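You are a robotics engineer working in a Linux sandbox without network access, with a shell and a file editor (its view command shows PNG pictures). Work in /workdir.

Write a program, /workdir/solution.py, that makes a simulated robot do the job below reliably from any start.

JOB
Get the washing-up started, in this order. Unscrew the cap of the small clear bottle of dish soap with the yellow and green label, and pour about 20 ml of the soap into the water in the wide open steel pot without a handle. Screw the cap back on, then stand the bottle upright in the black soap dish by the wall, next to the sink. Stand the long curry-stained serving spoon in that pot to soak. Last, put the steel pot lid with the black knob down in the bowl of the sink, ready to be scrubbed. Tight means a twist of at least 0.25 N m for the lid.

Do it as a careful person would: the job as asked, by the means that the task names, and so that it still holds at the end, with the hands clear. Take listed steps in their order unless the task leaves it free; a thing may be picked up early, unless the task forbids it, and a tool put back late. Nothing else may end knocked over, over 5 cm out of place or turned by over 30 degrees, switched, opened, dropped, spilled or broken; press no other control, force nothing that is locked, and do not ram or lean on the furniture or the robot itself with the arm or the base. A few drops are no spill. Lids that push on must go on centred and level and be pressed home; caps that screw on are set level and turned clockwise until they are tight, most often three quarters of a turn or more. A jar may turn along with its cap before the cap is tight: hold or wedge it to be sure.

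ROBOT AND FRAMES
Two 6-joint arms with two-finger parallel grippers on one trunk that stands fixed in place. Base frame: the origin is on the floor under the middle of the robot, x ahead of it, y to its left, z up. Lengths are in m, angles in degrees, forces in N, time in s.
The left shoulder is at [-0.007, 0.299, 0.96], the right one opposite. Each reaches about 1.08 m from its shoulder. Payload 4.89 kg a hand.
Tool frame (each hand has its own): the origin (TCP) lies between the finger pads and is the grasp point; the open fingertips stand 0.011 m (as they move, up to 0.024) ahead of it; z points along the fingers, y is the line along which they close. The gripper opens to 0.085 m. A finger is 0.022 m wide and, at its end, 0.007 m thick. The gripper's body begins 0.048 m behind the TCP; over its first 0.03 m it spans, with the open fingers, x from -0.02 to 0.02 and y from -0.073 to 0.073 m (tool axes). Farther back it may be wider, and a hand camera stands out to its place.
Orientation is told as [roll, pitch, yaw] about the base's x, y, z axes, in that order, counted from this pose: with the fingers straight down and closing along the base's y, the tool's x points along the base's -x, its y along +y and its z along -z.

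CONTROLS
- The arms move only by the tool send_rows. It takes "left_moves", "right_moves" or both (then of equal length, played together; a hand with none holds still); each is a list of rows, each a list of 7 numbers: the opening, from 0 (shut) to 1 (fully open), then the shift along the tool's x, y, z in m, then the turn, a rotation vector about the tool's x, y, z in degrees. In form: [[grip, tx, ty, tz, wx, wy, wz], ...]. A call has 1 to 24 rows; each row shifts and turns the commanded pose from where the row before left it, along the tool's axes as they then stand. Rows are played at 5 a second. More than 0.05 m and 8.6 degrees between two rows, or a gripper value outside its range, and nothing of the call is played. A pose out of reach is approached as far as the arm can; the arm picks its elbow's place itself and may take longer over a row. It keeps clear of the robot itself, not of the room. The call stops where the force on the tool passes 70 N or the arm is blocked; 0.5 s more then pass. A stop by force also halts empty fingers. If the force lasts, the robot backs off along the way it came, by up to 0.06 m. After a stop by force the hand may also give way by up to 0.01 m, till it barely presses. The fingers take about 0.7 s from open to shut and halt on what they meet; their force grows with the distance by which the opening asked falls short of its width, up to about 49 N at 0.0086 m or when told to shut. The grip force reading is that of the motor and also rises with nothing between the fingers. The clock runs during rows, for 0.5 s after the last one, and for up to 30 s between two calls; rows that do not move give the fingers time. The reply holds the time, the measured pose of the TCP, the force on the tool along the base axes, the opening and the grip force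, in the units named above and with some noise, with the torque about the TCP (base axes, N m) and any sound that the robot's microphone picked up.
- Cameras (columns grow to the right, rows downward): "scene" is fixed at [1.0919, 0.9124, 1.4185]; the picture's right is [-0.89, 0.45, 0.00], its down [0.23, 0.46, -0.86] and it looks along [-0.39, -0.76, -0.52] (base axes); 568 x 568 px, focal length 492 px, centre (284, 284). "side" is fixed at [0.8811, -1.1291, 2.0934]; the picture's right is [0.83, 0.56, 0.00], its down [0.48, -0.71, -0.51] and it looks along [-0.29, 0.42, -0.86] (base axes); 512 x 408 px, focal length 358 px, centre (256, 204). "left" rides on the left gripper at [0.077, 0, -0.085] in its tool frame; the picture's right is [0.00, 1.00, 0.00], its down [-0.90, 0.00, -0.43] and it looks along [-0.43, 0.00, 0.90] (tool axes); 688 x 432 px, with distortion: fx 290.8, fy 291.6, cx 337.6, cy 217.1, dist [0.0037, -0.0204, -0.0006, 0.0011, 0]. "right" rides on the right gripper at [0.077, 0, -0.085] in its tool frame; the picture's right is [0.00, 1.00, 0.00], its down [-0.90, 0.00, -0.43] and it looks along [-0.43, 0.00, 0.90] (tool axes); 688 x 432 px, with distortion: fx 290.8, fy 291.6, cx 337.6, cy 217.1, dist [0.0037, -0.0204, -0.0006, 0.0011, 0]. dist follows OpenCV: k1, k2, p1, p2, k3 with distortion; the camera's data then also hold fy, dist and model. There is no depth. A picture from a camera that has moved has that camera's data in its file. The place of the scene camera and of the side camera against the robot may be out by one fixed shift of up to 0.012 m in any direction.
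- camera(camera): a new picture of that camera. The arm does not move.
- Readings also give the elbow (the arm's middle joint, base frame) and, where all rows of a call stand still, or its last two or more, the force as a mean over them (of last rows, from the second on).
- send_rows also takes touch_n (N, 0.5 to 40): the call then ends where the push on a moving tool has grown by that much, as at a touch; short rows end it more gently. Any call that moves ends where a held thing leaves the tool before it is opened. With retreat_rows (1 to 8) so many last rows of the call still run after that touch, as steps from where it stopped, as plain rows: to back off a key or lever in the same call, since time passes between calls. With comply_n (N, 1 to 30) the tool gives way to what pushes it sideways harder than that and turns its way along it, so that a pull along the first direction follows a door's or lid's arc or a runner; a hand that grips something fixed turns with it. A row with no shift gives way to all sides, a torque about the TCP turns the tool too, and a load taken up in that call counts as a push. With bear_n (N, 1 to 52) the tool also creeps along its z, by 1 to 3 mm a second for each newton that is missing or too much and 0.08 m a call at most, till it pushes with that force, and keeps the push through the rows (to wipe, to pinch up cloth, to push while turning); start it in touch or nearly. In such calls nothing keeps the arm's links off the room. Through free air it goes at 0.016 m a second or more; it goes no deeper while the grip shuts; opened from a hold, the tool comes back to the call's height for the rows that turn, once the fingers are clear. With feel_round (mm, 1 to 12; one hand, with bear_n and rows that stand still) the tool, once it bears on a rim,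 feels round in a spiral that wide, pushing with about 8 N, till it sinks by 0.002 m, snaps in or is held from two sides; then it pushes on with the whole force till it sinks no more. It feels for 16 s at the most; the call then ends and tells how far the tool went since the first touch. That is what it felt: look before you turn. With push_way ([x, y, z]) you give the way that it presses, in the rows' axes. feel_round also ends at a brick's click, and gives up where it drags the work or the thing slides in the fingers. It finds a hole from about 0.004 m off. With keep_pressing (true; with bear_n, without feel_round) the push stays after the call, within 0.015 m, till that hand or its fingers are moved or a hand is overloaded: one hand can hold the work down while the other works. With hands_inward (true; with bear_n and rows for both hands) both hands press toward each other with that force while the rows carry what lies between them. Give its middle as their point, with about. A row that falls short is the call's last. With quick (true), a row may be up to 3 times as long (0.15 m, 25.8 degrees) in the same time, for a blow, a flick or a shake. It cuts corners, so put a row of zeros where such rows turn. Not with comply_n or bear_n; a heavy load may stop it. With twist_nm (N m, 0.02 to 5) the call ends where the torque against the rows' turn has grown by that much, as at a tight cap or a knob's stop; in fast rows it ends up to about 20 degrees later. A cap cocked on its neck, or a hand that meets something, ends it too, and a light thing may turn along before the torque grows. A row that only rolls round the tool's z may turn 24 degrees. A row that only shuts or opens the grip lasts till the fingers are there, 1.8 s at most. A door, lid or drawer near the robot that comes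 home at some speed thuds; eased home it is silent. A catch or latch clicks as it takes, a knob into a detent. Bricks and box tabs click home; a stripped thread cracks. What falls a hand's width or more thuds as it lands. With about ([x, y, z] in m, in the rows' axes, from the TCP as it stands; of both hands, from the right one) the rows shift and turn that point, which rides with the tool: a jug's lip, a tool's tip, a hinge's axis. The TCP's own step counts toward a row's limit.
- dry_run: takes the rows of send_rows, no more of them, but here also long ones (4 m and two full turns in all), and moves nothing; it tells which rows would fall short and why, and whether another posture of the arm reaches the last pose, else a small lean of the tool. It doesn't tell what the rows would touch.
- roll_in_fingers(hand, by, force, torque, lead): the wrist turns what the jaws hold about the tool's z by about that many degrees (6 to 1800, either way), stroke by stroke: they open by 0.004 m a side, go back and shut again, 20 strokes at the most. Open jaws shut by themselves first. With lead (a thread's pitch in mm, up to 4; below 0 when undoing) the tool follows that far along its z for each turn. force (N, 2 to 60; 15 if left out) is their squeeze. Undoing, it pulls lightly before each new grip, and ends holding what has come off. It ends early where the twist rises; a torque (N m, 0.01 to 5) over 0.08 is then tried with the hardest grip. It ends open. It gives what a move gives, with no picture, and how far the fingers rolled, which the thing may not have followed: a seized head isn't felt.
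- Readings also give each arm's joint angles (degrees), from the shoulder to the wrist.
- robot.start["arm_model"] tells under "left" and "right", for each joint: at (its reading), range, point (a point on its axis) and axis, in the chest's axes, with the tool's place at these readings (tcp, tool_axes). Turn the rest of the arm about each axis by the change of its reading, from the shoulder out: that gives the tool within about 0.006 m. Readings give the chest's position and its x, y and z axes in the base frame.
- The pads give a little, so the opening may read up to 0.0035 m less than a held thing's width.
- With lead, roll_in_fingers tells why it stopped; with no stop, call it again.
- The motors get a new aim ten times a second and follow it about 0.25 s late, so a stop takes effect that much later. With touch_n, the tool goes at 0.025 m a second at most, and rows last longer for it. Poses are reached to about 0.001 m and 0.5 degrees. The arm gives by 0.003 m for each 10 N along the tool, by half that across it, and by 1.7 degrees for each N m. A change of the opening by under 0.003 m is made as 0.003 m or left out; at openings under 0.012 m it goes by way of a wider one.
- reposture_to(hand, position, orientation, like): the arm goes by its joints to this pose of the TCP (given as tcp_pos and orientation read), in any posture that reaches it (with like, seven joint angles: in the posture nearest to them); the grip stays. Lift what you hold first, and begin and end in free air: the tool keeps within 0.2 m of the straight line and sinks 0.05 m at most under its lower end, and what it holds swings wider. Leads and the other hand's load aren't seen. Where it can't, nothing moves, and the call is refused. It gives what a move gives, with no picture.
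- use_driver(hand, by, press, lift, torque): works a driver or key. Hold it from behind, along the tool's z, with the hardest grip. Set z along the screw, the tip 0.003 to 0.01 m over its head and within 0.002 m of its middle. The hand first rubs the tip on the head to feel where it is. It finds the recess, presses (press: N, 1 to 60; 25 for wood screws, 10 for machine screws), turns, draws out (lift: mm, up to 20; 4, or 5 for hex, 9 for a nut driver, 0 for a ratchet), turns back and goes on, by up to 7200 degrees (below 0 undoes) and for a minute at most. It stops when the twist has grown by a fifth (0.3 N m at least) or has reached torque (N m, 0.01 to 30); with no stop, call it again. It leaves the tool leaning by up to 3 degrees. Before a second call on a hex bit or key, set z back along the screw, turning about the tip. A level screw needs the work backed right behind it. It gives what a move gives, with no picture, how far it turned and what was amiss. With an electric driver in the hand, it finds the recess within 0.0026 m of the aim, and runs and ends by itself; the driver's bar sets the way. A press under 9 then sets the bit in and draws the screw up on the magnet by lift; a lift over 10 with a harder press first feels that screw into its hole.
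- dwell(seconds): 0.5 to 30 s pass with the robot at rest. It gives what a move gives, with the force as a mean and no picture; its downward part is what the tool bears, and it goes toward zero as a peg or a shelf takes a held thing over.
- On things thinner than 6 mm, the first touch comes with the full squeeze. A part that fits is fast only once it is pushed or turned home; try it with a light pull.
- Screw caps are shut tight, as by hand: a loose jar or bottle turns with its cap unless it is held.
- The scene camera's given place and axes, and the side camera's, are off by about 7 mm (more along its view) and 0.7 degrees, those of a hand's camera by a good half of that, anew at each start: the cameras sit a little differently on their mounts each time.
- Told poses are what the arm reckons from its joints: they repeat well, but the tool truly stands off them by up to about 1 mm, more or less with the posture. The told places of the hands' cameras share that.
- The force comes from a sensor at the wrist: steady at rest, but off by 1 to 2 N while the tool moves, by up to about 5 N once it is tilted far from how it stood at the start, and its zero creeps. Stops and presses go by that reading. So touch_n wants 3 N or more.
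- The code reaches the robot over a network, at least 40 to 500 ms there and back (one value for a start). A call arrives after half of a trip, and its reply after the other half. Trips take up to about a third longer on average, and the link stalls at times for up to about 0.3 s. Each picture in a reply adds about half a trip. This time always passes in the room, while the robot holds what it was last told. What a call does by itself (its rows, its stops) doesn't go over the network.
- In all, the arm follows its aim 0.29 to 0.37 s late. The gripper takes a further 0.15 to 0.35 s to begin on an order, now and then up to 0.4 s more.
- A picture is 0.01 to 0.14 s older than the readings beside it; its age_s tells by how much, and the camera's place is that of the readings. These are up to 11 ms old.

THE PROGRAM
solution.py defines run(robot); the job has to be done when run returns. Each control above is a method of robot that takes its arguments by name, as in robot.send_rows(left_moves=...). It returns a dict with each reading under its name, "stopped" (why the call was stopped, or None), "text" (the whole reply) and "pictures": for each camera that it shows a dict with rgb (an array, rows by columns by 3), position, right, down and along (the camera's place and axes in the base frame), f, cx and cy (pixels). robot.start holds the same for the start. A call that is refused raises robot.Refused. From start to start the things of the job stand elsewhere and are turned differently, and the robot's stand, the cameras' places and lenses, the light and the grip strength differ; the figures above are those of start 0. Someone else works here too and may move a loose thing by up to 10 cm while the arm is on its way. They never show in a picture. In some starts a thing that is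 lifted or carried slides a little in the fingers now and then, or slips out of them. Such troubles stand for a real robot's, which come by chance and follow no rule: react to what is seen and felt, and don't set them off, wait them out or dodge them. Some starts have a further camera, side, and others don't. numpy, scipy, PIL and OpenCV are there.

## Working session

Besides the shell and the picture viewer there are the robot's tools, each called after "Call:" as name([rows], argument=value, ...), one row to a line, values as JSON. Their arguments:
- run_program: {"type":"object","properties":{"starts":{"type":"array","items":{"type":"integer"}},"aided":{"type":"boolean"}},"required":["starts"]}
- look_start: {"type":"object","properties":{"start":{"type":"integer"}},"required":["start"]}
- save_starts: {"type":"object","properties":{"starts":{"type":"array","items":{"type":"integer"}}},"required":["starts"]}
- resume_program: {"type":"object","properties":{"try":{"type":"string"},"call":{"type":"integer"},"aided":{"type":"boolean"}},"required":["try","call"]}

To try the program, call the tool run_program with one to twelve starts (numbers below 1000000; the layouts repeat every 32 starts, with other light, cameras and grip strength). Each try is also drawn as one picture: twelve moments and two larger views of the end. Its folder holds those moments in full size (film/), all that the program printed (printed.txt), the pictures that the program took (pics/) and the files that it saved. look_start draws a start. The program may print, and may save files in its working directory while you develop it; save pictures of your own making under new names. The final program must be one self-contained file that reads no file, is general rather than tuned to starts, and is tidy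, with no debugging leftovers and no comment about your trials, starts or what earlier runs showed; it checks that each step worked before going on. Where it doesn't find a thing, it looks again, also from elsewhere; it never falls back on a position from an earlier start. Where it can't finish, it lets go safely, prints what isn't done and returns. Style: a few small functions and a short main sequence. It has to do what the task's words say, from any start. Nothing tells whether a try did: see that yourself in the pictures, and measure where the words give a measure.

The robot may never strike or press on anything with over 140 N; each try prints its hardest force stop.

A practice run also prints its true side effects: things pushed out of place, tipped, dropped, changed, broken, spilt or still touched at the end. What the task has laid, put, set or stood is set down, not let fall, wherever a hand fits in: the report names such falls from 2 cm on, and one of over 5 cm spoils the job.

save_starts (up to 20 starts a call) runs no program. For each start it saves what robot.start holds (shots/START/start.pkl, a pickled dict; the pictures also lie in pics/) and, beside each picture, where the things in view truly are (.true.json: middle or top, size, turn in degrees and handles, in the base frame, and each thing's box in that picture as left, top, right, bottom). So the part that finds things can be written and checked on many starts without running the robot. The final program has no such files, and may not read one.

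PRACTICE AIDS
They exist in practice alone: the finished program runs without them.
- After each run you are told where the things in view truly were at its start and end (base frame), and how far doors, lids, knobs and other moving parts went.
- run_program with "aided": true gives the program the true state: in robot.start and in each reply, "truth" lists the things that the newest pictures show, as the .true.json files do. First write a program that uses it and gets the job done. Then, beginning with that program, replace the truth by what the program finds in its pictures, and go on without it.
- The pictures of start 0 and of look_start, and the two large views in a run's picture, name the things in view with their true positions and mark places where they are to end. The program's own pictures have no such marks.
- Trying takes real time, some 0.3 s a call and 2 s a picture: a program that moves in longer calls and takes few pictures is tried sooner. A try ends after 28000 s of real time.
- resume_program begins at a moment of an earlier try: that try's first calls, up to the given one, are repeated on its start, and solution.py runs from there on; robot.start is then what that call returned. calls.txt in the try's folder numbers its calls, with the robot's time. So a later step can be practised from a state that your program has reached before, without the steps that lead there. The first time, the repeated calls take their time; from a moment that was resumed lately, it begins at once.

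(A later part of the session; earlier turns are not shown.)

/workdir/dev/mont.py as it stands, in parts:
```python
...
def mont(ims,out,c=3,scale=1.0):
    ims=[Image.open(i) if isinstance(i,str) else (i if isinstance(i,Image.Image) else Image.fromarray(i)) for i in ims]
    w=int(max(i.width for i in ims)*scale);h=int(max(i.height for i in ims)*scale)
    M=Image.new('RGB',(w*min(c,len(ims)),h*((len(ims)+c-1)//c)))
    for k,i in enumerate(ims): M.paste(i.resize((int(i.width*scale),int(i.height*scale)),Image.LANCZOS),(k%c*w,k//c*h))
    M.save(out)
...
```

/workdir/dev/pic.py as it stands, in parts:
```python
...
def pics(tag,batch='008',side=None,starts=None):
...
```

Call:
run_program(starts=[0,3,5,6,9,12,14,17,19,23,26,30], aided=true)

```text
start 0: the program ran to its end; ended at 388 s after 152 calls; force stops 0; side effects: none; picture: runs/009_start0/film.png
truly, at the start (base frame, m): dish soap bottle middle [0.697, -0.003, 0.93], turned 21.0 degrees; rice pot middle [0.8, 0.25, 0.902], turned -180.0 degrees; black soap dish top [0.555, -1.184, 0.854], turned 180.0 degrees; serving spoon middle [0.754, 0.498, 0.861], turned 56.0 degrees; pot lid middle [0.739, -0.95, 0.878], turned -83.0 degrees; sink top [0.14, -1.0, 0.68], turned -180.0 degrees; lid middle [0.697, -0.003, 1.002], turned 21.0 degrees
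truly, at the end (base frame, m): dish soap bottle middle [0.498, -1.182, 0.934], turned -81.0 degrees; rice pot middle [0.8, 0.25, 0.902], turned -180.0 degrees; black soap dish top [0.555, -1.184, 0.854], turned 180.0 degrees; serving spoon middle [0.831, 0.199, 0.931], turned 125.0 degrees; rice pot top [0.8, 0.25, 0.854], turned -180.0 degrees; pot lid middle [0.139, -0.991, 0.708], turned -121.0 degrees; sink top [0.14, -1.0, 0.68], turned -180.0 degrees; left tap handle middle [0.211, -1.181, 1.093], turned to 0.0 degrees (shut 0.0, open 90.0); tap spout middle [0.14, -1.182, 1.223], turned to 0.0 degrees (shut 0.0, open -75.0); right tap handle middle [0.069, -1.181, 1.093], turned to 0.0 degrees (shut 0.0, open 90.0); lid middle [0.498, -1.182, 1.007], turned -72.0 degrees
truly, parts that move: spray bottle trigger turns from 0 (shut) to 20 (open) degrees: -0 at the start, -0 to -0 on the way, -0 at the end; left tap handle turns from 0 (shut) to 90 (open) degrees: 0 at the start, 0 to 0 on the way, 0 at the end; sink wall socket switch turns from -7 (shut) to 7 (open) degrees: -7 at the start, -7 to -7 on the way, -7 at the end; tap spout turns from 0 (shut) to -75 (open) degrees: 0 at the start, 0 to 0 on the way, 0 at the end; right tap handle turns from 0 (shut) to 90 (open) degrees: 0 at the start, 0 to 0 on the way, 0 at the end; dial turns from 0 (shut) to 355 (open) degrees: 0 at the start, 0 to 0 on the way, 0 at the end; kettle switch turns from 0 (shut) to 14 (open) degrees: 0 at the start, 0 to 0 on the way, 0 at the end; stop cock knob turns from 0 (shut) to 180 (open) degrees: 180 at the start, 180 to 180 on the way, 180 at the end
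! full 40.2 tilt 122: 0.5s 36.5(-0.2)

start 3: the program ran to its end; ended at 378 s after 165 calls; force stops 0; side effects: none; picture: runs/009_start3/film.png
truly, at the start (base frame, m): dish soap bottle middle [0.88, -0.226, 0.93], turned -113.0 degrees; rice pot middle [0.782, 0.157, 0.902], turned -39.0 degrees; black soap dish top [0.604, -1.284, 0.854], turned 180.0 degrees; serving spoon middle [0.751, 0.421, 0.861], turned -170.0 degrees; pot lid middle [0.694, -0.894, 0.878], turned 38.0 degrees; sink top [0.19, -1.1, 0.68], turned 180.0 degrees
truly, at the end (base frame, m): dish soap bottle middle [0.542, -1.283, 0.934], turned -81.0 degrees; rice pot middle [0.782, 0.157, 0.902], turned -39.0 degrees; black soap dish top [0.604, -1.284, 0.854], turned 180.0 degrees; serving spoon middle [0.819, 0.194, 0.928], turned -138.0 degrees; rice pot top [0.782, 0.157, 0.854], turned -39.0 degrees; pot lid middle [0.181, -1.087, 0.708], turned -3.0 degrees; sink top [0.19, -1.1, 0.68], turned 180.0 degrees; left tap handle middle [0.26, -1.281, 1.093], turned to 0.0 degrees (shut 0.0, open 90.0); right tap handle middle [0.118, -1.281, 1.093], turned to 0.0 degrees (shut 0.0, open 90.0); tap spout middle [0.189, -1.282, 1.223], turned to 0.0 degrees (shut 0.0, open -75.0); lid middle [0.542, -1.283, 1.007], turned 165.0 degrees
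truly, parts that move: left tap handle turns from 0 (shut) to 90 (open) degrees: 0 at the start, 0 to 0 on the way, 0 at the end; tap spout turns from 0 (shut) to -75 (open) degrees: 0 at the start, 0 to 0 on the way, 0 at the end; sink wall socket switch turns from -7 (shut) to 7 (open) degrees: -7 at the start, -7 to -7 on the way, -7 at the end; right tap handle turns from 0 (shut) to 90 (open) degrees: 0 at the start, 0 to 0 on the way, 0 at the end; dial turns from 0 (shut) to 355 (open) degrees: 0 at the start, 0 to 0 on the way, 0 at the end; hob front left knob turns from 0 (shut) to 160 (open) degrees: 0 at the start, 0 to 0 on the way, 0 at the end; stop cock knob turns from 0 (shut) to 180 (open) degrees: 180 at the start, 180 to 180 on the way, 180 at the end
! full 41.5 tilt 116: 0.5s 37.0(0.3)

start 5: the program ran to its end; ended at 424 s after 177 calls; force stops 0; side effects: none; picture: runs/009_start5/film.png
truly, at the start (base frame, m): dish soap bottle middle [0.947, 0.148, 0.93], turned -25.0 degrees; rice pot middle [0.747, 0.166, 0.902], turned -104.0 degrees; black soap dish top [0.604, -1.234, 0.854], turned 180.0 degrees; serving spoon middle [0.753, 0.597, 0.861], turned 142.0 degrees; pot lid middle [0.674, -0.936, 0.878], turned 42.0 degrees; sink top [0.19, -1.05, 0.68], turned 180.0 degrees
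truly, at the end (base frame, m): dish soap bottle middle [0.544, -1.231, 0.934], turned -80.0 degrees; rice pot middle [0.747, 0.166, 0.902], turned -104.0 degrees; black soap dish top [0.604, -1.234, 0.854], turned 180.0 degrees; serving spoon middle [0.781, 0.114, 0.932], turned 114.0 degrees; rice pot top [0.747, 0.166, 0.854], turned -104.0 degrees; pot lid middle [0.19, -1.041, 0.708], turned 2.0 degrees; sink top [0.19, -1.05, 0.68], turned 180.0 degrees; left tap handle middle [0.26, -1.231, 1.093], turned to 0.0 degrees (shut 0.0, open 90.0); right tap handle middle [0.118, -1.231, 1.093], turned to 0.0 degrees (shut 0.0, open 90.0); tap spout middle [0.189, -1.232, 1.223], turned to 0.0 degrees (shut 0.0, open -75.0); lid middle [0.544, -1.231, 1.007], turned -139.0 degrees
truly, parts that move: spray bottle trigger turns from 0 (shut) to 20 (open) degrees: -0 at the start, -0 to -0 on the way, -0 at the end; soap dispenser pump slides from 0 (shut) to 13 (open) mm: -0 at the start, -0 to -0 on the way, -0 at the end; left tap handle turns from 0 (shut) to 90 (open) degrees: 0 at the start, 0 to 0 on the way, 0 at the end; tap spout turns from 0 (shut) to -75 (open) degrees: 0 at the start, 0 to 0 on the way, 0 at the end; sink wall socket switch turns from -7 (shut) to 7 (open) degrees: -7 at the start, -7 to -7 on the way, -7 at the end; right tap handle turns from 0 (shut) to 90 (open) degrees: 0 at the start, 0 to 0 on the way, 0 at the end; dial turns from 0 (shut) to 355 (open) degrees: 0 at the start, 0 to 0 on the way, 0 at the end; hob front left knob turns from 0 (shut) to 160 (open) degrees: 0 at the start, 0 to 0 on the way, 0 at the end
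! full 45.2 tilt 116: 1.5s 41.3(-0.1)

start 6: the program ran to its end; ended at 183 s after 70 calls; force stops 0; side effects: dish soap/cap is still touched; picture: runs/009_start6/film.png
truly, at the start (base frame, m): dish soap bottle middle [0.654, -0.001, 0.93], turned -71.0 degrees; rice pot middle [0.831, 0.17, 0.902], turned -1.0 degrees; black soap dish top [0.555, -1.234, 0.854], turned 180.0 degrees; serving spoon middle [0.716, 0.474, 0.861], turned 121.0 degrees; rice pot top [0.831, 0.17, 0.854], turned -1.0 degrees; pot lid middle [0.659, -0.913, 0.878], turned 101.0 degrees; sink top [0.14, -1.05, 0.68], turned -180.0 degrees; lid middle [0.654, -0.001, 1.002], turned -71.0 degrees
truly, at the end (base frame, m): dish soap bottle middle [0.711, -0.279, 0.93], turned -8.0 degrees; rice pot middle [0.831, 0.17, 0.902], turned -1.0 degrees; black soap dish top [0.555, -1.234, 0.854], turned 180.0 degrees; serving spoon middle [0.716, 0.474, 0.861], turned 121.0 degrees; rice pot top [0.831, 0.17, 0.854], turned -1.0 degrees; pot lid middle [0.659, -0.913, 0.878], turned 101.0 degrees; sink top [0.14, -1.05, 0.68], turned -180.0 degrees; lid middle [0.671, -0.399, 1.215], turned -142.0 degrees; dal bowl middle [0.965, -0.215, 0.872], turned -180.0 degrees; curd bowl middle [0.925, -0.095, 0.872], turned -180.0 degrees
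truly, parts that move: spray bottle trigger turns from 0 (shut) to 20 (open) degrees: -0 at the start, -0 to -0 on the way, -0 at the end; soap dispenser pump slides from 0 (shut) to 13 (open) mm: -0 at the start, -0 to -0 on the way, -0 at the end
!Trouble("the soap's level cannot be seen") in ['add_soap', 'dose', 'gauge']

start 9: the program ran to its end; ended at 389 s after 158 calls; force stops 0; side effects: none; picture: runs/009_start9/film.png
truly, at the start (base frame, m): dish soap bottle middle [0.777, -0.052, 0.93], turned -24.0 degrees; rice pot middle [0.765, 0.125, 0.902], turned -15.0 degrees; black soap dish top [0.554, -1.334, 0.854], turned 180.0 degrees; serving spoon middle [0.662, 0.479, 0.861], turned 75.0 degrees; pot lid middle [0.527, -0.95, 0.878], turned 178.0 degrees
truly, at the end (base frame, m): dish soap bottle middle [0.495, -1.329, 0.934], turned -83.0 degrees; rice pot middle [0.765, 0.125, 0.902], turned -15.0 degrees; black soap dish top [0.554, -1.334, 0.854], turned 180.0 degrees; serving spoon middle [0.79, 0.082, 0.927], turned 113.0 degrees; rice pot top [0.765, 0.125, 0.854], turned -15.0 degrees; pot lid middle [0.134, -1.136, 0.708], turned 140.0 degrees; left tap handle middle [0.21, -1.331, 1.093], turned to 0.0 degrees (shut 0.0, open 90.0); right tap handle middle [0.068, -1.331, 1.093], turned to 0.0 degrees (shut 0.0, open 90.0); lid middle [0.495, -1.329, 1.007], turned -121.0 degrees
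truly, parts that move: spray bottle trigger turns from 0 (shut) to 20 (open) degrees: -0 at the start, -0 to -0 on the way, -0 at the end; left tap handle turns from 0 (shut) to 90 (open) degrees: 0 at the start, 0 to 0 on the way, 0 at the end; sink wall socket switch turns from -7 (shut) to 7 (open) degrees: -7 at the start, -7 to -7 on the way, -7 at the end; tap spout turns from 0 (shut) to -75 (open) degrees: 0 at the start, 0 to 0 on the way, 0 at the end; right tap handle turns from 0 (shut) to 90 (open) degrees: 0 at the start, 0 to 0 on the way, 0 at the end; dial turns from 0 (shut) to 355 (open) degrees: 0 at the start, 0 to 0 on the way, 0 at the end; hob front left knob turns from 0 (shut) to 160 (open) degrees: 0 at the start, 0 to 0 on the way, 0 at the end; hob back left knob turns from 0 (shut) to 160 (open) degrees: 0 at the start, 0 to 0 on the way, 0 at the end
! full 40.5 tilt 110: 3.0s 35.8(0.1)

start 12: the program ran to its end; ended at 509 s after 202 calls; force stops 0; side effects: none; picture: runs/009_start12/film.png
truly, at the start (base frame, m): dish soap bottle middle [0.828, -0.162, 0.93], turned -14.0 degrees; rice pot middle [0.725, 0.167, 0.902], turned -19.0 degrees; black soap dish top [0.555, -1.284, 0.854], turned 180.0 degrees; serving spoon middle [0.707, 0.457, 0.861], turned 24.0 degrees; rice pot top [0.725, 0.167, 0.854], turned -19.0 degrees; pot lid middle [0.711, -0.838, 0.878], turned 123.0 degrees
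truly, at the end (base frame, m): dish soap bottle middle [0.499, -1.28, 0.934], turned -82.0 degrees; rice pot middle [0.725, 0.167, 0.902], turned -19.0 degrees; black soap dish top [0.555, -1.284, 0.854], turned 180.0 degrees; serving spoon middle [0.758, 0.117, 0.931], turned 115.0 degrees; rice pot top [0.725, 0.167, 0.854], turned -19.0 degrees; pot lid middle [0.139, -1.079, 0.708], turned 70.0 degrees; left tap handle middle [0.211, -1.281, 1.093], turned to 0.0 degrees (shut 0.0, open 90.0); right tap handle middle [0.069, -1.281, 1.093], turned to 0.0 degrees (shut 0.0, open 90.0); tap spout middle [0.14, -1.282, 1.223], turned to 0.0 degrees (shut 0.0, open -75.0); lid middle [0.499, -1.28, 1.007], turned -94.0 degrees
truly, parts that move: left tap handle turns from 0 (shut) to 90 (open) degrees: 0 at the start, 0 to 0 on the way, 0 at the end; sink wall socket switch turns from -7 (shut) to 7 (open) degrees: -7 at the start, -7 to -7 on the way, -7 at the end; tap spout turns from 0 (shut) to -75 (open) degrees: 0 at the start, 0 to 0 on the way, 0 at the end; right tap handle turns from 0 (shut) to 90 (open) degrees: 0 at the start, 0 to 0 on the way, 0 at the end; dial turns from 0 (shut) to 355 (open) degrees: 0 at the start, 0 to 0 on the way, 0 at the end; hob front left knob turns from 0 (shut) to 160 (open) degrees: 0 at the start, 0 to 0 on the way, 0 at the end; kettle switch turns from 0 (shut) to 14 (open) degrees: 0 at the start, 0 to 0 on the way, 0 at the end; stop cock knob turns from 0 (shut) to 180 (open) degrees: 180 at the start, 180 to 180 on the way, 180 at the end
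! full 39.6 tilt 104: 1.5s 21.2(0.6) 0.5s 5.0(0.1) 4.0s 0.5(0.3)

start 14: the program ran to its end; ended at 373 s after 153 calls; force stops 0; side effects: none; picture: runs/009_start14/film.png
truly, at the start (base frame, m): dish soap bottle middle [0.81, -0.078, 0.93], turned -151.0 degrees; rice pot middle [0.699, 0.091, 0.902], turned -168.0 degrees; black soap dish top [0.555, -1.334, 0.854], turned 180.0 degrees; serving spoon middle [0.745, 0.345, 0.861], turned -153.0 degrees; rice pot top [0.699, 0.091, 0.854], turned -168.0 degrees; pot lid middle [0.464, -0.981, 0.878], turned 2.0 degrees
truly, at the end (base frame, m): dish soap bottle middle [0.497, -1.325, 0.934], turned -83.0 degrees; rice pot middle [0.699, 0.091, 0.902], turned -168.0 degrees; black soap dish top [0.555, -1.334, 0.854], turned 180.0 degrees; serving spoon middle [0.749, 0.13, 0.932], turned -142.0 degrees; rice pot top [0.699, 0.091, 0.854], turned -168.0 degrees; pot lid middle [0.138, -1.136, 0.708], turned -27.0 degrees; left tap handle middle [0.211, -1.331, 1.093], turned to 0.0 degrees (shut 0.0, open 90.0); right tap handle middle [0.069, -1.331, 1.093], turned to 0.0 degrees (shut 0.0, open 90.0); tap spout middle [0.14, -1.332, 1.223], turned to 0.0 degrees (shut 0.0, open -75.0); lid middle [0.497, -1.325, 1.007], turned -73.0 degrees
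truly, parts that move: left tap handle turns from 0 (shut) to 90 (open) degrees: 0 at the start, 0 to 0 on the way, 0 at the end; sink wall socket switch turns from -7 (shut) to 7 (open) degrees: -7 at the start, -7 to -7 on the way, -7 at the end; tap spout turns from 0 (shut) to -75 (open) degrees: 0 at the start, 0 to 0 on the way, 0 at the end; right tap handle turns from 0 (shut) to 90 (open) degrees: 0 at the start, 0 to 0 on the way, 0 at the end; dial turns from 0 (shut) to 355 (open) degrees: 0 at the start, 0 to 0 on the way, 0 at the end; kettle switch turns from 0 (shut) to 14 (open) degrees: 0 at the start, 0 to 0 on the way, 0 at the end; stop cock knob turns from 0 (shut) to 180 (open) degrees: 180 at the start, 180 to 180 on the way, 180 at the end
! full 33.7 tilt 122: 3.0s 28.5(-0.3)

start 17: the program ran to its end; ended at 527 s after 206 calls; force stops 0; side effects: none; picture: runs/009_start17/film.png
truly, at the start (base frame, m): dish soap bottle middle [0.803, -0.171, 0.93], turned -56.0 degrees; rice pot middle [0.783, 0.135, 0.902], turned -63.0 degrees; black soap dish top [0.604, -1.334, 0.854], turned 180.0 degrees; serving spoon middle [0.832, 0.464, 0.861], turned -85.0 degrees; pot lid middle [0.745, -0.968, 0.878], turned -76.0 degrees; sink top [0.19, -1.15, 0.68], turned 180.0 degrees; lid middle [0.803, -0.171, 1.002], turned -56.0 degrees
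truly, at the end (base frame, m): dish soap bottle middle [0.543, -1.331, 0.934], turned -80.0 degrees; rice pot middle [0.783, 0.135, 0.902], turned -63.0 degrees; black soap dish top [0.604, -1.334, 0.854], turned 180.0 degrees; serving spoon middle [0.823, 0.17, 0.928], turned -153.0 degrees; rice pot top [0.783, 0.135, 0.854], turned -63.0 degrees; pot lid middle [0.185, -1.139, 0.708], turned -119.0 degrees; sink top [0.19, -1.15, 0.68], turned 180.0 degrees; left tap handle middle [0.26, -1.331, 1.093], turned to 0.0 degrees (shut 0.0, open 90.0); right tap handle middle [0.118, -1.331, 1.093], turned to 0.0 degrees (shut 0.0, open 90.0); tap spout middle [0.189, -1.332, 1.223], turned to 0.0 degrees (shut 0.0, open -75.0); lid middle [0.543, -1.331, 1.007], turned -145.0 degrees
truly, parts that move: left tap handle turns from 0 (shut) to 90 (open) degrees: 0 at the start, 0 to 0 on the way, 0 at the end; tap spout turns from 0 (shut) to -75 (open) degrees: 0 at the start, 0 to 0 on the way, 0 at the end; sink wall socket switch turns from -7 (shut) to 7 (open) degrees: -7 at the start, -7 to -7 on the way, -7 at the end; right tap handle turns from 0 (shut) to 90 (open) degrees: 0 at the start, 0 to 0 on the way, 0 at the end; dial turns from 0 (shut) to 355 (open) degrees: 0 at the start, 0 to 0 on the way, 0 at the end; hob front left knob turns from 0 (shut) to 160 (open) degrees: 0 at the start, 0 to 0 on the way, 0 at the end; kettle switch turns from 0 (shut) to 14 (open) degrees: 0 at the start, 0 to 0 on the way, 0 at the end; hob back left knob turns from 0 (shut) to 160 (open) degrees: 0 at the start, 0 to 0 on the way, 0 at the end
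! full 40.7 tilt 104: 1.5s 22.1(0.6) 3.0s 4.8(0.1) 4.0s 3.7(-1.0)

start 19: the program ran to its end; ended at 326 s after 133 calls; force stops 0; side effects: none; picture: runs/009_start19/film.png
truly, at the start (base frame, m): dish soap bottle middle [0.628, -0.007, 0.93], turned -165.0 degrees; rice pot middle [0.8, 0.1, 0.902], turned 180.0 degrees; black soap dish top [0.554, -1.334, 0.854], turned 180.0 degrees; serving spoon middle [0.79, 0.371, 0.861], turned 68.0 degrees; rice pot top [0.8, 0.1, 0.854], turned 180.0 degrees; pot lid middle [0.555, -1.057, 0.878], turned 73.0 degrees; lid middle [0.628, -0.007, 1.002], turned -165.0 degrees
truly, at the end (base frame, m): dish soap bottle middle [0.497, -1.329, 0.934], turned -84.0 degrees; rice pot middle [0.8, 0.1, 0.902], turned 180.0 degrees; black soap dish top [0.554, -1.334, 0.854], turned 180.0 degrees; serving spoon middle [0.822, 0.039, 0.933], turned 111.0 degrees; rice pot top [0.8, 0.1, 0.854], turned 180.0 degrees; pot lid middle [0.555, -1.057, 0.878], turned 73.0 degrees; lid middle [0.497, -1.329, 1.007], turned -89.0 degrees; left tap handle middle [0.21, -1.331, 1.093], turned to 0.0 degrees (shut 0.0, open 90.0); hand grater middle [0.609, -1.442, 1.32], turned 180.0 degrees; sponge middle [0.955, 0.24, 0.866]; tap spout middle [0.139, -1.332, 1.223], turned to 0.0 degrees (shut 0.0, open -75.0); dishwash paste tub middle [1.008, -0.005, 0.868], turned 180.0 degrees; black soap dish middle [0.547, -1.333, 0.875], turned 180.0 degrees; scrub pad middle [0.589, -1.341, 0.86]; tea tumbler middle [1.025, -0.125, 0.901], turned 180.0 degrees; sink plug middle [1.085, 0.145, 0.863], turned 180.0 degrees
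truly, parts that move: spray bottle trigger turns from 0 (shut) to 20 (open) degrees: -0 at the start, -0 to -0 on the way, -0 at the end; left tap handle turns from 0 (shut) to 90 (open) degrees: 0 at the start, 0 to 0 on the way, 0 at the end; sink wall socket switch turns from -7 (shut) to 7 (open) degrees: -7 at the start, -7 to -7 on the way, -7 at the end; tap spout turns from 0 (shut) to -75 (open) degrees: 0 at the start, 0 to 0 on the way, 0 at the end; right tap handle turns from 0 (shut) to 90 (open) degrees: 0 at the start, 0 to 0 on the way, 0 at the end; dial turns from 0 (shut) to 355 (open) degrees: 0 at the start, 0 to 0 on the way, 0 at the end; kettle switch turns from 0 (shut) to 14 (open) degrees: 0 at the start, 0 to 0 on the way, 0 at the end; hob front left knob turns from 0 (shut) to 160 (open) degrees: 0 at the start, 0 to 0 on the way, 0 at the end
! full 45.8 tilt 110: 3.0s 40.2(0.1)
!Trouble('the left hand cannot reach [0.77 0.1  1.18]') in ['persist', 'soak_spoon', 'face', 'move', 'follow']

start 23: the program ran to its end; ended at 307 s after 129 calls; force stops 0; side effects: none; picture: runs/009_start23/film.png
truly, at the start (base frame, m): dish soap bottle middle [0.727, -0.135, 0.93], turned -24.0 degrees; rice pot middle [0.719, 0.05, 0.902], turned 87.0 degrees; black soap dish top [0.554, -1.334, 0.854], turned 180.0 degrees; serving spoon middle [0.698, 0.263, 0.861], turned -176.0 degrees; rice pot top [0.719, 0.05, 0.854], turned 87.0 degrees; pot lid middle [0.597, -1.088, 0.878], turned 1.0 degrees; sink top [0.14, -1.15, 0.68], turned 180.0 degrees
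truly, at the end (base frame, m): dish soap bottle middle [0.499, -1.328, 0.934], turned -85.0 degrees; rice pot middle [0.719, 0.05, 0.902], turned 87.0 degrees; black soap dish top [0.554, -1.334, 0.854], turned 180.0 degrees; serving spoon middle [0.698, 0.263, 0.861], turned -176.0 degrees; rice pot top [0.719, 0.05, 0.854], turned 87.0 degrees; pot lid middle [0.597, -1.088, 0.878], turned 1.0 degrees; sink top [0.14, -1.15, 0.68], turned 180.0 degrees; lid middle [0.499, -1.328, 1.007], turned -114.0 degrees; left tap handle middle [0.21, -1.331, 1.093], turned to 0.0 degrees (shut 0.0, open 90.0); hand grater middle [0.609, -1.442, 1.32], turned 180.0 degrees; tap spout middle [0.139, -1.332, 1.223], turned to 0.0 degrees (shut 0.0, open -75.0); hob front left knob middle [0.815, 0.695, 0.87], turned to 0.0 degrees (shut 0.0, open 160.0); dial middle [0.91, 0.545, 0.898], turned to 0.0 degrees (shut 0.0, open 355.0); black soap dish middle [0.547, -1.333, 0.875], turned 180.0 degrees; scrub pad middle [0.589, -1.341, 0.86]; kitchen timer middle [0.91, 0.545, 0.867], turned -90.0 degrees
truly, parts that move: left tap handle turns from 0 (shut) to 90 (open) degrees: 0 at the start, 0 to 0 on the way, 0 at the end; sink wall socket switch turns from -7 (shut) to 7 (open) degrees: -7 at the start, -7 to -7 on the way, -7 at the end; tap spout turns from 0 (shut) to -75 (open) degrees: 0 at the start, 0 to 0 on the way, 0 at the end; right tap handle turns from 0 (shut) to 90 (open) degrees: 0 at the start, 0 to 0 on the way, 0 at the end; dial turns from 0 (shut) to 355 (open) degrees: 0 at the start, 0 to 0 on the way, 0 at the end; kettle switch turns from 0 (shut) to 14 (open) degrees: 0 at the start, 0 to 0 on the way, 0 at the end; kettle lid turns from 0 (shut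) to 82 (open) degrees: -0 at the start, -0 to -0 on the way, -0 at the end; hob front left knob turns from 0 (shut) to 160 (open) degrees: 0 at the start, 0 to 0 on the way, 0 at the end
! full 38.6 tilt 110: 0.5s 28.8(-0.1)
!Trouble('the spoon could not be found or taken') in ['persist', 'soak_spoon', 'take', 'sightings']

start 26: the program ran to its end; ended at 314 s after 123 calls; force stops 0; side effects: none; picture: runs/009_start26/film.png
truly, at the start (base frame, m): dish soap bottle middle [0.832, -0.033, 0.93], turned 100.0 degrees; rice pot middle [0.864, 0.135, 0.902], turned 81.0 degrees; black soap dish top [0.605, -1.234, 0.854], turned 180.0 degrees; serving spoon middle [0.818, 0.504, 0.861], turned 100.0 degrees; pot lid middle [0.563, -0.922, 0.878], turned -19.0 degrees; sink top [0.19, -1.05, 0.68], turned -180.0 degrees
truly, at the end (base frame, m): dish soap bottle middle [0.548, -1.227, 0.934], turned -79.0 degrees; rice pot middle [0.864, 0.135, 0.902], turned 81.0 degrees; black soap dish top [0.605, -1.234, 0.854], turned 180.0 degrees; serving spoon middle [0.818, 0.504, 0.861], turned 100.0 degrees; rice pot top [0.864, 0.135, 0.854], turned 81.0 degrees; pot lid middle [0.563, -0.922, 0.878], turned -19.0 degrees; sink top [0.19, -1.05, 0.68], turned -180.0 degrees; lid middle [0.548, -1.227, 1.007], turned -164.0 degrees; left tap handle middle [0.261, -1.231, 1.093], turned to 0.0 degrees (shut 0.0, open 90.0); hand grater middle [0.66, -1.342, 1.32], turned -180.0 degrees; tap spout middle [0.19, -1.232, 1.223], turned to 0.0 degrees (shut 0.0, open -75.0); black soap dish middle [0.597, -1.233, 0.875], turned 180.0 degrees; scrub pad middle [0.639, -1.241, 0.86]; sink wall socket switch middle [0.826, -1.34,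 1.16], turned to -7.0 degrees (shut -7.0, open 7.0); right tap handle middle [0.119, -1.231, 1.093], turned to 0.0 degrees (shut 0.0, open 90.0); sponge middle [1.005, 0.34, 0.866]
truly, parts that move: left tap handle turns from 0 (shut) to 90 (open) degrees: 0 at the start, 0 to 0 on the way, 0 at the end; tap spout turns from 0 (shut) to -75 (open) degrees: 0 at the start, 0 to 0 on the way, 0 at the end; right tap handle turns from 0 (shut) to 90 (open) degrees: 0 at the start, 0 to 0 on the way, 0 at the end; sink wall socket switch turns from -7 (shut) to 7 (open) degrees: -7 at the start, -7 to -7 on the way, -7 at the end
! full 36.0 tilt 122: 3.0s 31.4(0.8)
!Trouble('the pot could not be found or taken') in ['persist', 'soak_spoon', 'locate', 'sightings']

start 30: the program ran to its end; ended at 413 s after 154 calls; force stops 0; side effects: none; picture: runs/009_start30/film.png
truly, at the start (base frame, m): dish soap bottle middle [0.806, -0.141, 0.93], turned -27.0 degrees; rice pot middle [0.745, 0.041, 0.902], turned -178.0 degrees; black soap dish top [0.605, -1.284, 0.854], turned 180.0 degrees; serving spoon middle [0.769, 0.507, 0.861], turned -165.0 degrees; rice pot top [0.745, 0.041, 0.854], turned -178.0 degrees; pot lid middle [0.741, -0.987, 0.878], turned 131.0 degrees; sink top [0.19, -1.1, 0.68], turned -180.0 degrees
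truly, at the end (base frame, m): dish soap bottle middle [0.549, -1.279, 0.934], turned -80.0 degrees; rice pot middle [0.745, 0.041, 0.902], turned -178.0 degrees; black soap dish top [0.605, -1.284, 0.854], turned 180.0 degrees; serving spoon middle [0.755, -0.01, 0.928], turned 121.0 degrees; rice pot top [0.745, 0.041, 0.854], turned -178.0 degrees; pot lid middle [0.19, -1.09, 0.708], turned 89.0 degrees; left tap handle middle [0.261, -1.281, 1.093], turned to 0.0 degrees (shut 0.0, open 90.0); right tap handle middle [0.119, -1.281, 1.093], turned to 0.0 degrees (shut 0.0, open 90.0); tap spout middle [0.19, -1.282, 1.223], turned to 0.0 degrees (shut 0.0, open -75.0); lid middle [0.549, -1.279, 1.007], turned -116.0 degrees
truly, parts that move: left tap handle turns from 0 (shut) to 90 (open) degrees: 0 at the start, 0 to 0 on the way, 0 at the end; tap spout turns from 0 (shut) to -75 (open) degrees: 0 at the start, 0 to 0 on the way, 0 at the end; sink wall socket switch turns from -7 (shut) to 7 (open) degrees: -7 at the start, -7 to -7 on the way, -7 at the end; right tap handle turns from 0 (shut) to 90 (open) degrees: 0 at the start, 0 to 0 on the way, 0 at the end; dial turns from 0 (shut) to 355 (open) degrees: 0 at the start, 0 to 0 on the way, 0 at the end; hob front left knob turns from 0 (shut) to 160 (open) degrees: 0 at the start, 0 to 0 on the way, 0 at the end; kettle switch turns from 0 (shut) to 14 (open) degrees: 0 at the start, 0 to 0 on the way, 0 at the end
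! full 37.2 tilt 110: 1.5s 32.0(-0.3)
```

```bash
cd /workdir/runs; for s in 6 19 23 26; do echo "== $s"; tail -n 45 009_start$s/log.txt | cut -c1-170 | grep -v '^    \|^  File' | tail -n 32; done
```

```text
== 6
  stop 34 64.2 lower<square_up<add_soap stopped in row 4 (right hand): the force on the tool changed by as much as  [0.6581, -0.2792, 0.9657] [0.7102, -0.2799, 1.0094]
PIC 36 left stand_off<gauge<add_soap
  fit label [ 0.7097 -0.2777  0.85    0.8012] 0.76 
  fit soap [ 0.7097 -0.2796  0.8712  0.8012] 0.68 
  stop 39 105.7 unscrew<add_soap it has come off its thread and is still held [0.7092, -0.279, 0.936] [0.7112, -0.2798, 1.0178]
PIC 42 right see_neck<unscrew<add_soap
  fit neck [ 0.7116 -0.2786  0.85    0.133 ] 0.97 
PIC 47 right pour<dose<add_soap
PIC 48 left pour<dose<add_soap
PIC 51 right pour<dose<add_soap
  stop 57 155.9 lower<set_down<pour<dose<add_soap stopped in row 14 (left hand): the force on the tool changed by as much as  [0.7089, -0.2788, 0.9353] [0.6701, -0.3995, 
  stop 58 157.4 lower<set_down<pour<dose<add_soap stopped in row 3 (left hand): the force on the tool changed by as much as w [0.7089, -0.2788, 0.9353] [0.6701, -0.3995, 
PIC 61 left stand_off<gauge<dose<add_soap
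  fit label [ 0.7094 -0.2756  0.85   -1.3087] 0.8 
  fit soap [ 0.7094 -0.2775  0.8523 -1.3087] 0.66 
PIC 64 left stand_off<gauge<dose<add_soap
  fit label [ 0.7089 -0.2756  0.85   -1.447 ] 0.81 
  fit soap [ 0.7089 -0.2718  0.9188 -1.447 ] 0.13 LOW
PIC 66 left stand_off<gauge<dose<add_soap
  fit label [ 0.7088 -0.2754  0.85   -1.4522] 0.84 
  fit soap [ 0.7088 -0.28    0.8943 -1.4522] 0.2 LOW
PIC 68 left stand_off<gauge<dose<add_soap
  fit label [ 0.7093 -0.2754  0.85   -1.1622] 0.84 
  fit soap [ 0.7093 -0.2801  0.8918 -1.1622] 0.19 LOW
PIC 70 left stand_off<gauge<dose<add_soap
  fit label [ 0.7091 -0.2758  0.85   -2.5916] 0.83 
  fit soap [ 0.7091 -0.2802  0.8971 -2.5916] 0.21 LOW
Traceback (most recent call last):
<run_path>.Trouble: the soap's level cannot be seen

!Trouble("the soap's level cannot be seen") in ['add_soap', 'dose', 'gauge']
== 19
PIC 94 right close_in<take<take_cap<stand_bottle
  fit soap bottle [ 0.6994 -0.2816  0.85   -0.8533] 0.97 
PIC 101 right stand_bottle
  stop 103 274.2 lower<set_down<stand_bottle stopped in row 14 (right hand): the force on the tool changed by as much as [0.5501, 0.4999, 1.201] [0.4949, -1.3215, 1.012]
  stop 104 275.5 lower<set_down<stand_bottle stopped in row 3 (right hand): the force on the tool changed by as much as  [0.5501, 0.5, 1.201] [0.4948, -1.3213, 1.012]
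PIC 109 right face<stand_bottle
  fit soap bottle [  0.496   -1.3277   0.85   -72.2198] 0.87 
PIC 111 left face<sightings<locate<soak_spoon
  fit pot [  0.8028   0.0942   0.85   -29.2585] 0.48 LOW
PIC 113 left face<sightings<locate<soak_spoon
  fit pot [0.7981 0.0914 0.85   7.9582] 0.55 
PIC 115 left face<locate<soak_spoon
  fit pot [  0.8006   0.0956   0.85   -12.2659] 0.79 
PIC 117 left face<sightings<take<soak_spoon
  fit spoon [ 0.7904  0.3645  0.85   67.747 ] 0.89 
PIC 119 left close_in<take<soak_spoon
  fit spoon [ 0.7933  0.3726  0.85   67.2172] 0.87 
PIC 121 left close_in<take<soak_spoon
  fit spoon [ 0.7933  0.3749  0.85   67.9105] 0.79 
PIC 126 left soak_spoon
  stop 128 316.5 lower<set_down<soak_spoon stopped in row 14 (left hand): the force on the tool changed by as much as  [0.8134, 0.0635, 0.9333] [0.4469, -1.1732, 1.1859]
  stop 129 317.8 lower<set_down<soak_spoon stopped in row 3 (left hand): the force on the tool changed by as much as w [0.8133, 0.0638, 0.9332] [0.4469, -1.1732, 1.1859]
Traceback (most recent call last):
<run_path>.Trouble: the left hand cannot reach [0.77 0.1  1.18]

!Trouble('the left hand cannot reach [0.77 0.1  1.18]') in ['persist', 'soak_spoon', 'face', 'move', 'follow']
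== 23
PIC 101 right stand_bottle
  stop 103 266.5 lower<set_down<stand_bottle stopped in row 14 (right hand): the force on the tool changed by as much as [0.5486, 0.4994, 1.2001] [0.4996, -1.3251, 1.0129
  stop 104 267.8 lower<set_down<stand_bottle stopped in row 3 (right hand): the force on the tool changed by as much as  [0.5486, 0.4994, 1.2001] [0.4995, -1.3249, 1.0129
PIC 109 right face<stand_bottle
  fit soap bottle [  0.5023  -1.3318   0.85   -71.7488] 0.86 
PIC 111 left face<sightings<locate<soak_spoon
  fit pot [  0.7175   0.0538   0.85   -65.8742] 0.98 
PIC 113 left face<locate<soak_spoon
  fit pot [  0.7183   0.0539   0.85   -17.914 ] 0.94 
PIC 115 left face<sightings<take<soak_spoon
  fit spoon [ 1.0283  0.3724  0.85   -2.37  ] 0.6 
PIC 117 left close_in<take<soak_spoon
  fit spoon [ 1.0317  0.4609  0.85   25.2145] 0.41 LOW
PIC 121 left face<sightings<take<soak_spoon
  fit spoon [   0.6918    0.2667    0.85   -174.3166] 0.55 LOW
PIC 123 left face<sightings<take<soak_spoon
  fit spoon [ 1.0226  0.4455  0.85   -0.1363] 0.53 LOW
PIC 125 left face<sightings<take<soak_spoon
  fit spoon [ 0.9879  0.377   0.85   -0.1047] 0.58 LOW
PIC 127 left face<sightings<take<soak_spoon
  fit spoon [   0.6916    0.2654    0.85   -175.4129] 0.55 LOW
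PIC 129 left face<sightings<take<soak_spoon
  fit spoon [ 1.0246  0.4451  0.85   -0.2606] 0.53 LOW
Traceback (most recent call last):
<run_path>.Trouble: the spoon could not be found or taken

!Trouble('the spoon could not be found or taken') in ['persist', 'soak_spoon', 'take', 'sightings']
== 26
  fit soap bottle [ 0.6923 -0.2737  0.85    7.5016] 0.62 
PIC 90 right close_in<take<take_cap<stand_bottle
  fit soap bottle [ 0.7021 -0.2738  0.85    1.6929] 0.67 
PIC 92 right close_in<take<take_cap<stand_bottle
  fit soap bottle [ 0.7044 -0.2736  0.85    1.7655] 0.75 
PIC 94 right close_in<take<take_cap<stand_bottle
  fit soap bottle [ 0.705  -0.2732  0.85    1.1207] 0.8 
PIC 101 right stand_bottle
  stop 103 285.9 lower<set_down<stand_bottle stopped in row 15 (right hand): the force on the tool changed by as much as [0.5509, 0.4993, 1.1986] [0.5475, -1.2251, 1.0121
  stop 104 287.3 lower<set_down<stand_bottle stopped in row 3 (right hand): the force on the tool changed by as much as  [0.5509, 0.4993, 1.1986] [0.5474, -1.225, 1.0121]
PIC 109 right face<stand_bottle
  fit soap bottle [  0.551   -1.2258   0.85   -66.1372] 0.8 
PIC 111 left face<sightings<locate<soak_spoon
  fit pot [  0.8852   0.1301   0.85   -10.5702] 0.48 LOW
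PIC 113 left face<sightings<locate<soak_spoon
  fit pot [ 0.8663  0.1235  0.85   12.979 ] 0.44 LOW
PIC 115 left face<sightings<locate<soak_spoon
  fit pot [  1.0022   0.0083   0.85   -40.3747] 0.4 LOW
PIC 117 left face<sightings<locate<soak_spoon
  fit pot [  0.8843   0.1292   0.85   -10.8651] 0.45 LOW
PIC 119 left face<sightings<locate<soak_spoon
  fit pot [ 0.8655  0.1232  0.85   12.4764] 0.51 
PIC 121 left face<locate<soak_spoon
  fit pot [ 0.8716  0.1302  0.85   -7.7046] 0.49 LOW
PIC 123 left face<sightings<locate<soak_spoon
  fit pot [ 0.956   0.2541  0.85   -5.2456] 0.39 LOW
Traceback (most recent call last):
<run_path>.Trouble: the pot could not be found or taken

!Trouble('the pot could not be found or taken') in ['persist', 'soak_spoon', 'locate', 'sightings']
```

```bash
cd /workdir/dev; cat pic.py mont.py; ls ../runs/009_start26 ../runs/009_start26/pics | head -80
```

```text
import glob,pickle,re,numpy as np,os
from cam import *
from mont import mont
_c={}
def log(d):
    if d not in _c: _c[d]=pickle.load(open(d+'/log.pkl','rb'))
    return _c[d]
def pics(tag,batch='008',side=None,starts=None):
    out=[]
    for d in sorted(glob.glob(f'/workdir/runs/{batch}_start*'),key=lambda d:(int(d.split('start')[1]),d)):
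        if not os.path.exists(d+'/log.txt') or not os.path.exists(d+'/log.pkl'): continue
        if starts is not None and int(d.split('start')[1]) not in starts: continue
        files=sorted([f for f in glob.glob(d+'/pics/*.png') if not os.path.basename(f).startswith('000')],key=lambda f:int(os.path.basename(f).split('_')[0]))
        lines=[m for m in (re.match(r'PIC (\d+) (\w+) ?(.*)',l) for l in open(d+'/log.txt')) if m]
        for m,f in zip(lines,files):
            assert m[2] in f,(m,f)
            if re.fullmatch(tag,m[3].strip()) and side in (None,m[2]):
                n=int(m[1]); c=load(f); c.update(run=d,n=n,start=int(d.split('start')[1]),tag=m[3],side=m[2],file=f)
                L=log(d); rd={}; T={}
                for e in L[:n]:
                    rd.update(e)
                    for t in e.get('truth',[]):
                        if 'centre' in t or t['name'] not in T: T[t['name']]=t
                c['rd']=rd; c['T']=T; c['seen']={t['name']:t for t in L[n-1].get('truth',[])}; out.append(c)
    return out
def rect(c,centre,z,half=(.15,.15),mm=0.5,yaw=0,grid=0.02):
    a=np.radians(yaw); ex=np.array([np.cos(a),np.sin(a),0]); ey=np.array([-np.sin(a),np.cos(a),0])
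    xs=np.arange(-half[0],half[0],mm/1e3); ys=np.arange(half[1],-half[1],-mm/1e3)
    P=np.array([centre[0],centre[1],z])+xs[None,:,None]*ex+ys[:,None,None]*ey
    uv=proj(c,P).astype('f4'); im=cv2.remap(c['rgb'],uv[...,0],uv[...,1],cv2.INTER_CUBIC)
    im=np.clip(im*(200/np.percentile(im,97)),0,255).astype('uint8')
    if grid:
        for i in range(-20,21):
            for j in range(-20,21):
                u,v=int((i*grid+half[0])*1e3/mm),int((half[1]-j*grid)*1e3/mm)
                cv2.circle(im,(u,v),3 if i==j==0 else 1,(255,0,0) if (i%5 or j%5) else (0,255,255),-1)
    return im
def pos(t): return np.array(t.get('centre',t.get('top')))
import sys,glob
from PIL import Image
def mont(ims,out,c=3,scale=1.0):
    ims=[Image.open(i) if isinstance(i,str) else (i if isinstance(i,Image.Image) else Image.fromarray(i)) for i in ims]
    w=int(max(i.width for i in ims)*scale);h=int(max(i.height for i in ims)*scale)
    M=Image.new('RGB',(w*min(c,len(ims)),h*((len(ims)+c-1)//c)))
    for k,i in enumerate(ims): M.paste(i.resize((int(i.width*scale),int(i.height*scale)),Image.LANCZOS),(k%c*w,k//c*h))
    M.save(out)
if __name__=='__main__':
    mont(sys.argv[3:],'/tmp/m.png',int(sys.argv[1]),float(sys.argv[2]))
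../runs/009_start26:
calls.txt
film
film.png
log.pkl
log.txt
pics
printed.txt
solution.py

../runs/009_start26/pics:
000_left.json
000_left.png
000_right.json
000_right.png
000_scene.json
000_scene.png
000_side.json
000_side.png
002_left.json
002_left.png
005_left.json
005_left.png
009_right.json
009_right.png
012_right.json
012_right.png
015_right.json
015_right.png
017_right.json
017_right.png
020_right.json
020_right.png
034_left.json
034_left.png
041_left.json
041_left.png
046_left.json
046_left.png
055_right.json
055_right.png
061_right.json
061_right.png
062_left.json
062_left.png
066_right.json
066_right.png
079_left.json
079_left.png
083_left.json
083_left.png
089_right.json
089_right.png
110_right.json
110_right.png
112_right.json
112_right.png
114_right.json
114_right.png
116_right.json
116_right.png
119_right.json
119_right.png
127_right.json
127_right.png
135_right.json
135_right.png
138_left.json
138_left.png
140_left.json
140_left.png
142_left.json
142_left.png
144_left.json
144_left.png
146_left.json
146_left.png
148_left.json
148_left.png
151_left.json
```

```bash
cd /workdir/dev; cat > /tmp/a.py <<'E'
import sys; sys.path.insert(0,'/workdir/dev')
from pic import *
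a=pics('face<sightings<locate<soak_spoon|face<locate<soak_spoon','009',starts=[26,19])
b=pics('face<sightings<take<soak_spoon','009',starts=[23])
mont([c['rgb'] for c in [a[0],a[1],a[3],a[4],b[0],b[1]]],'/tmp/m.png',2,1.0)
E
python3 /tmp/a.py; cat ../runs/009_start19/calls.txt | tail -5 | cut -c1-600
```

```text
129 317.8 s send_rows
130 319.3 s send_rows
131 320.9 s send_rows
132 322.8 s send_rows
133 325.9 s send_rows
```

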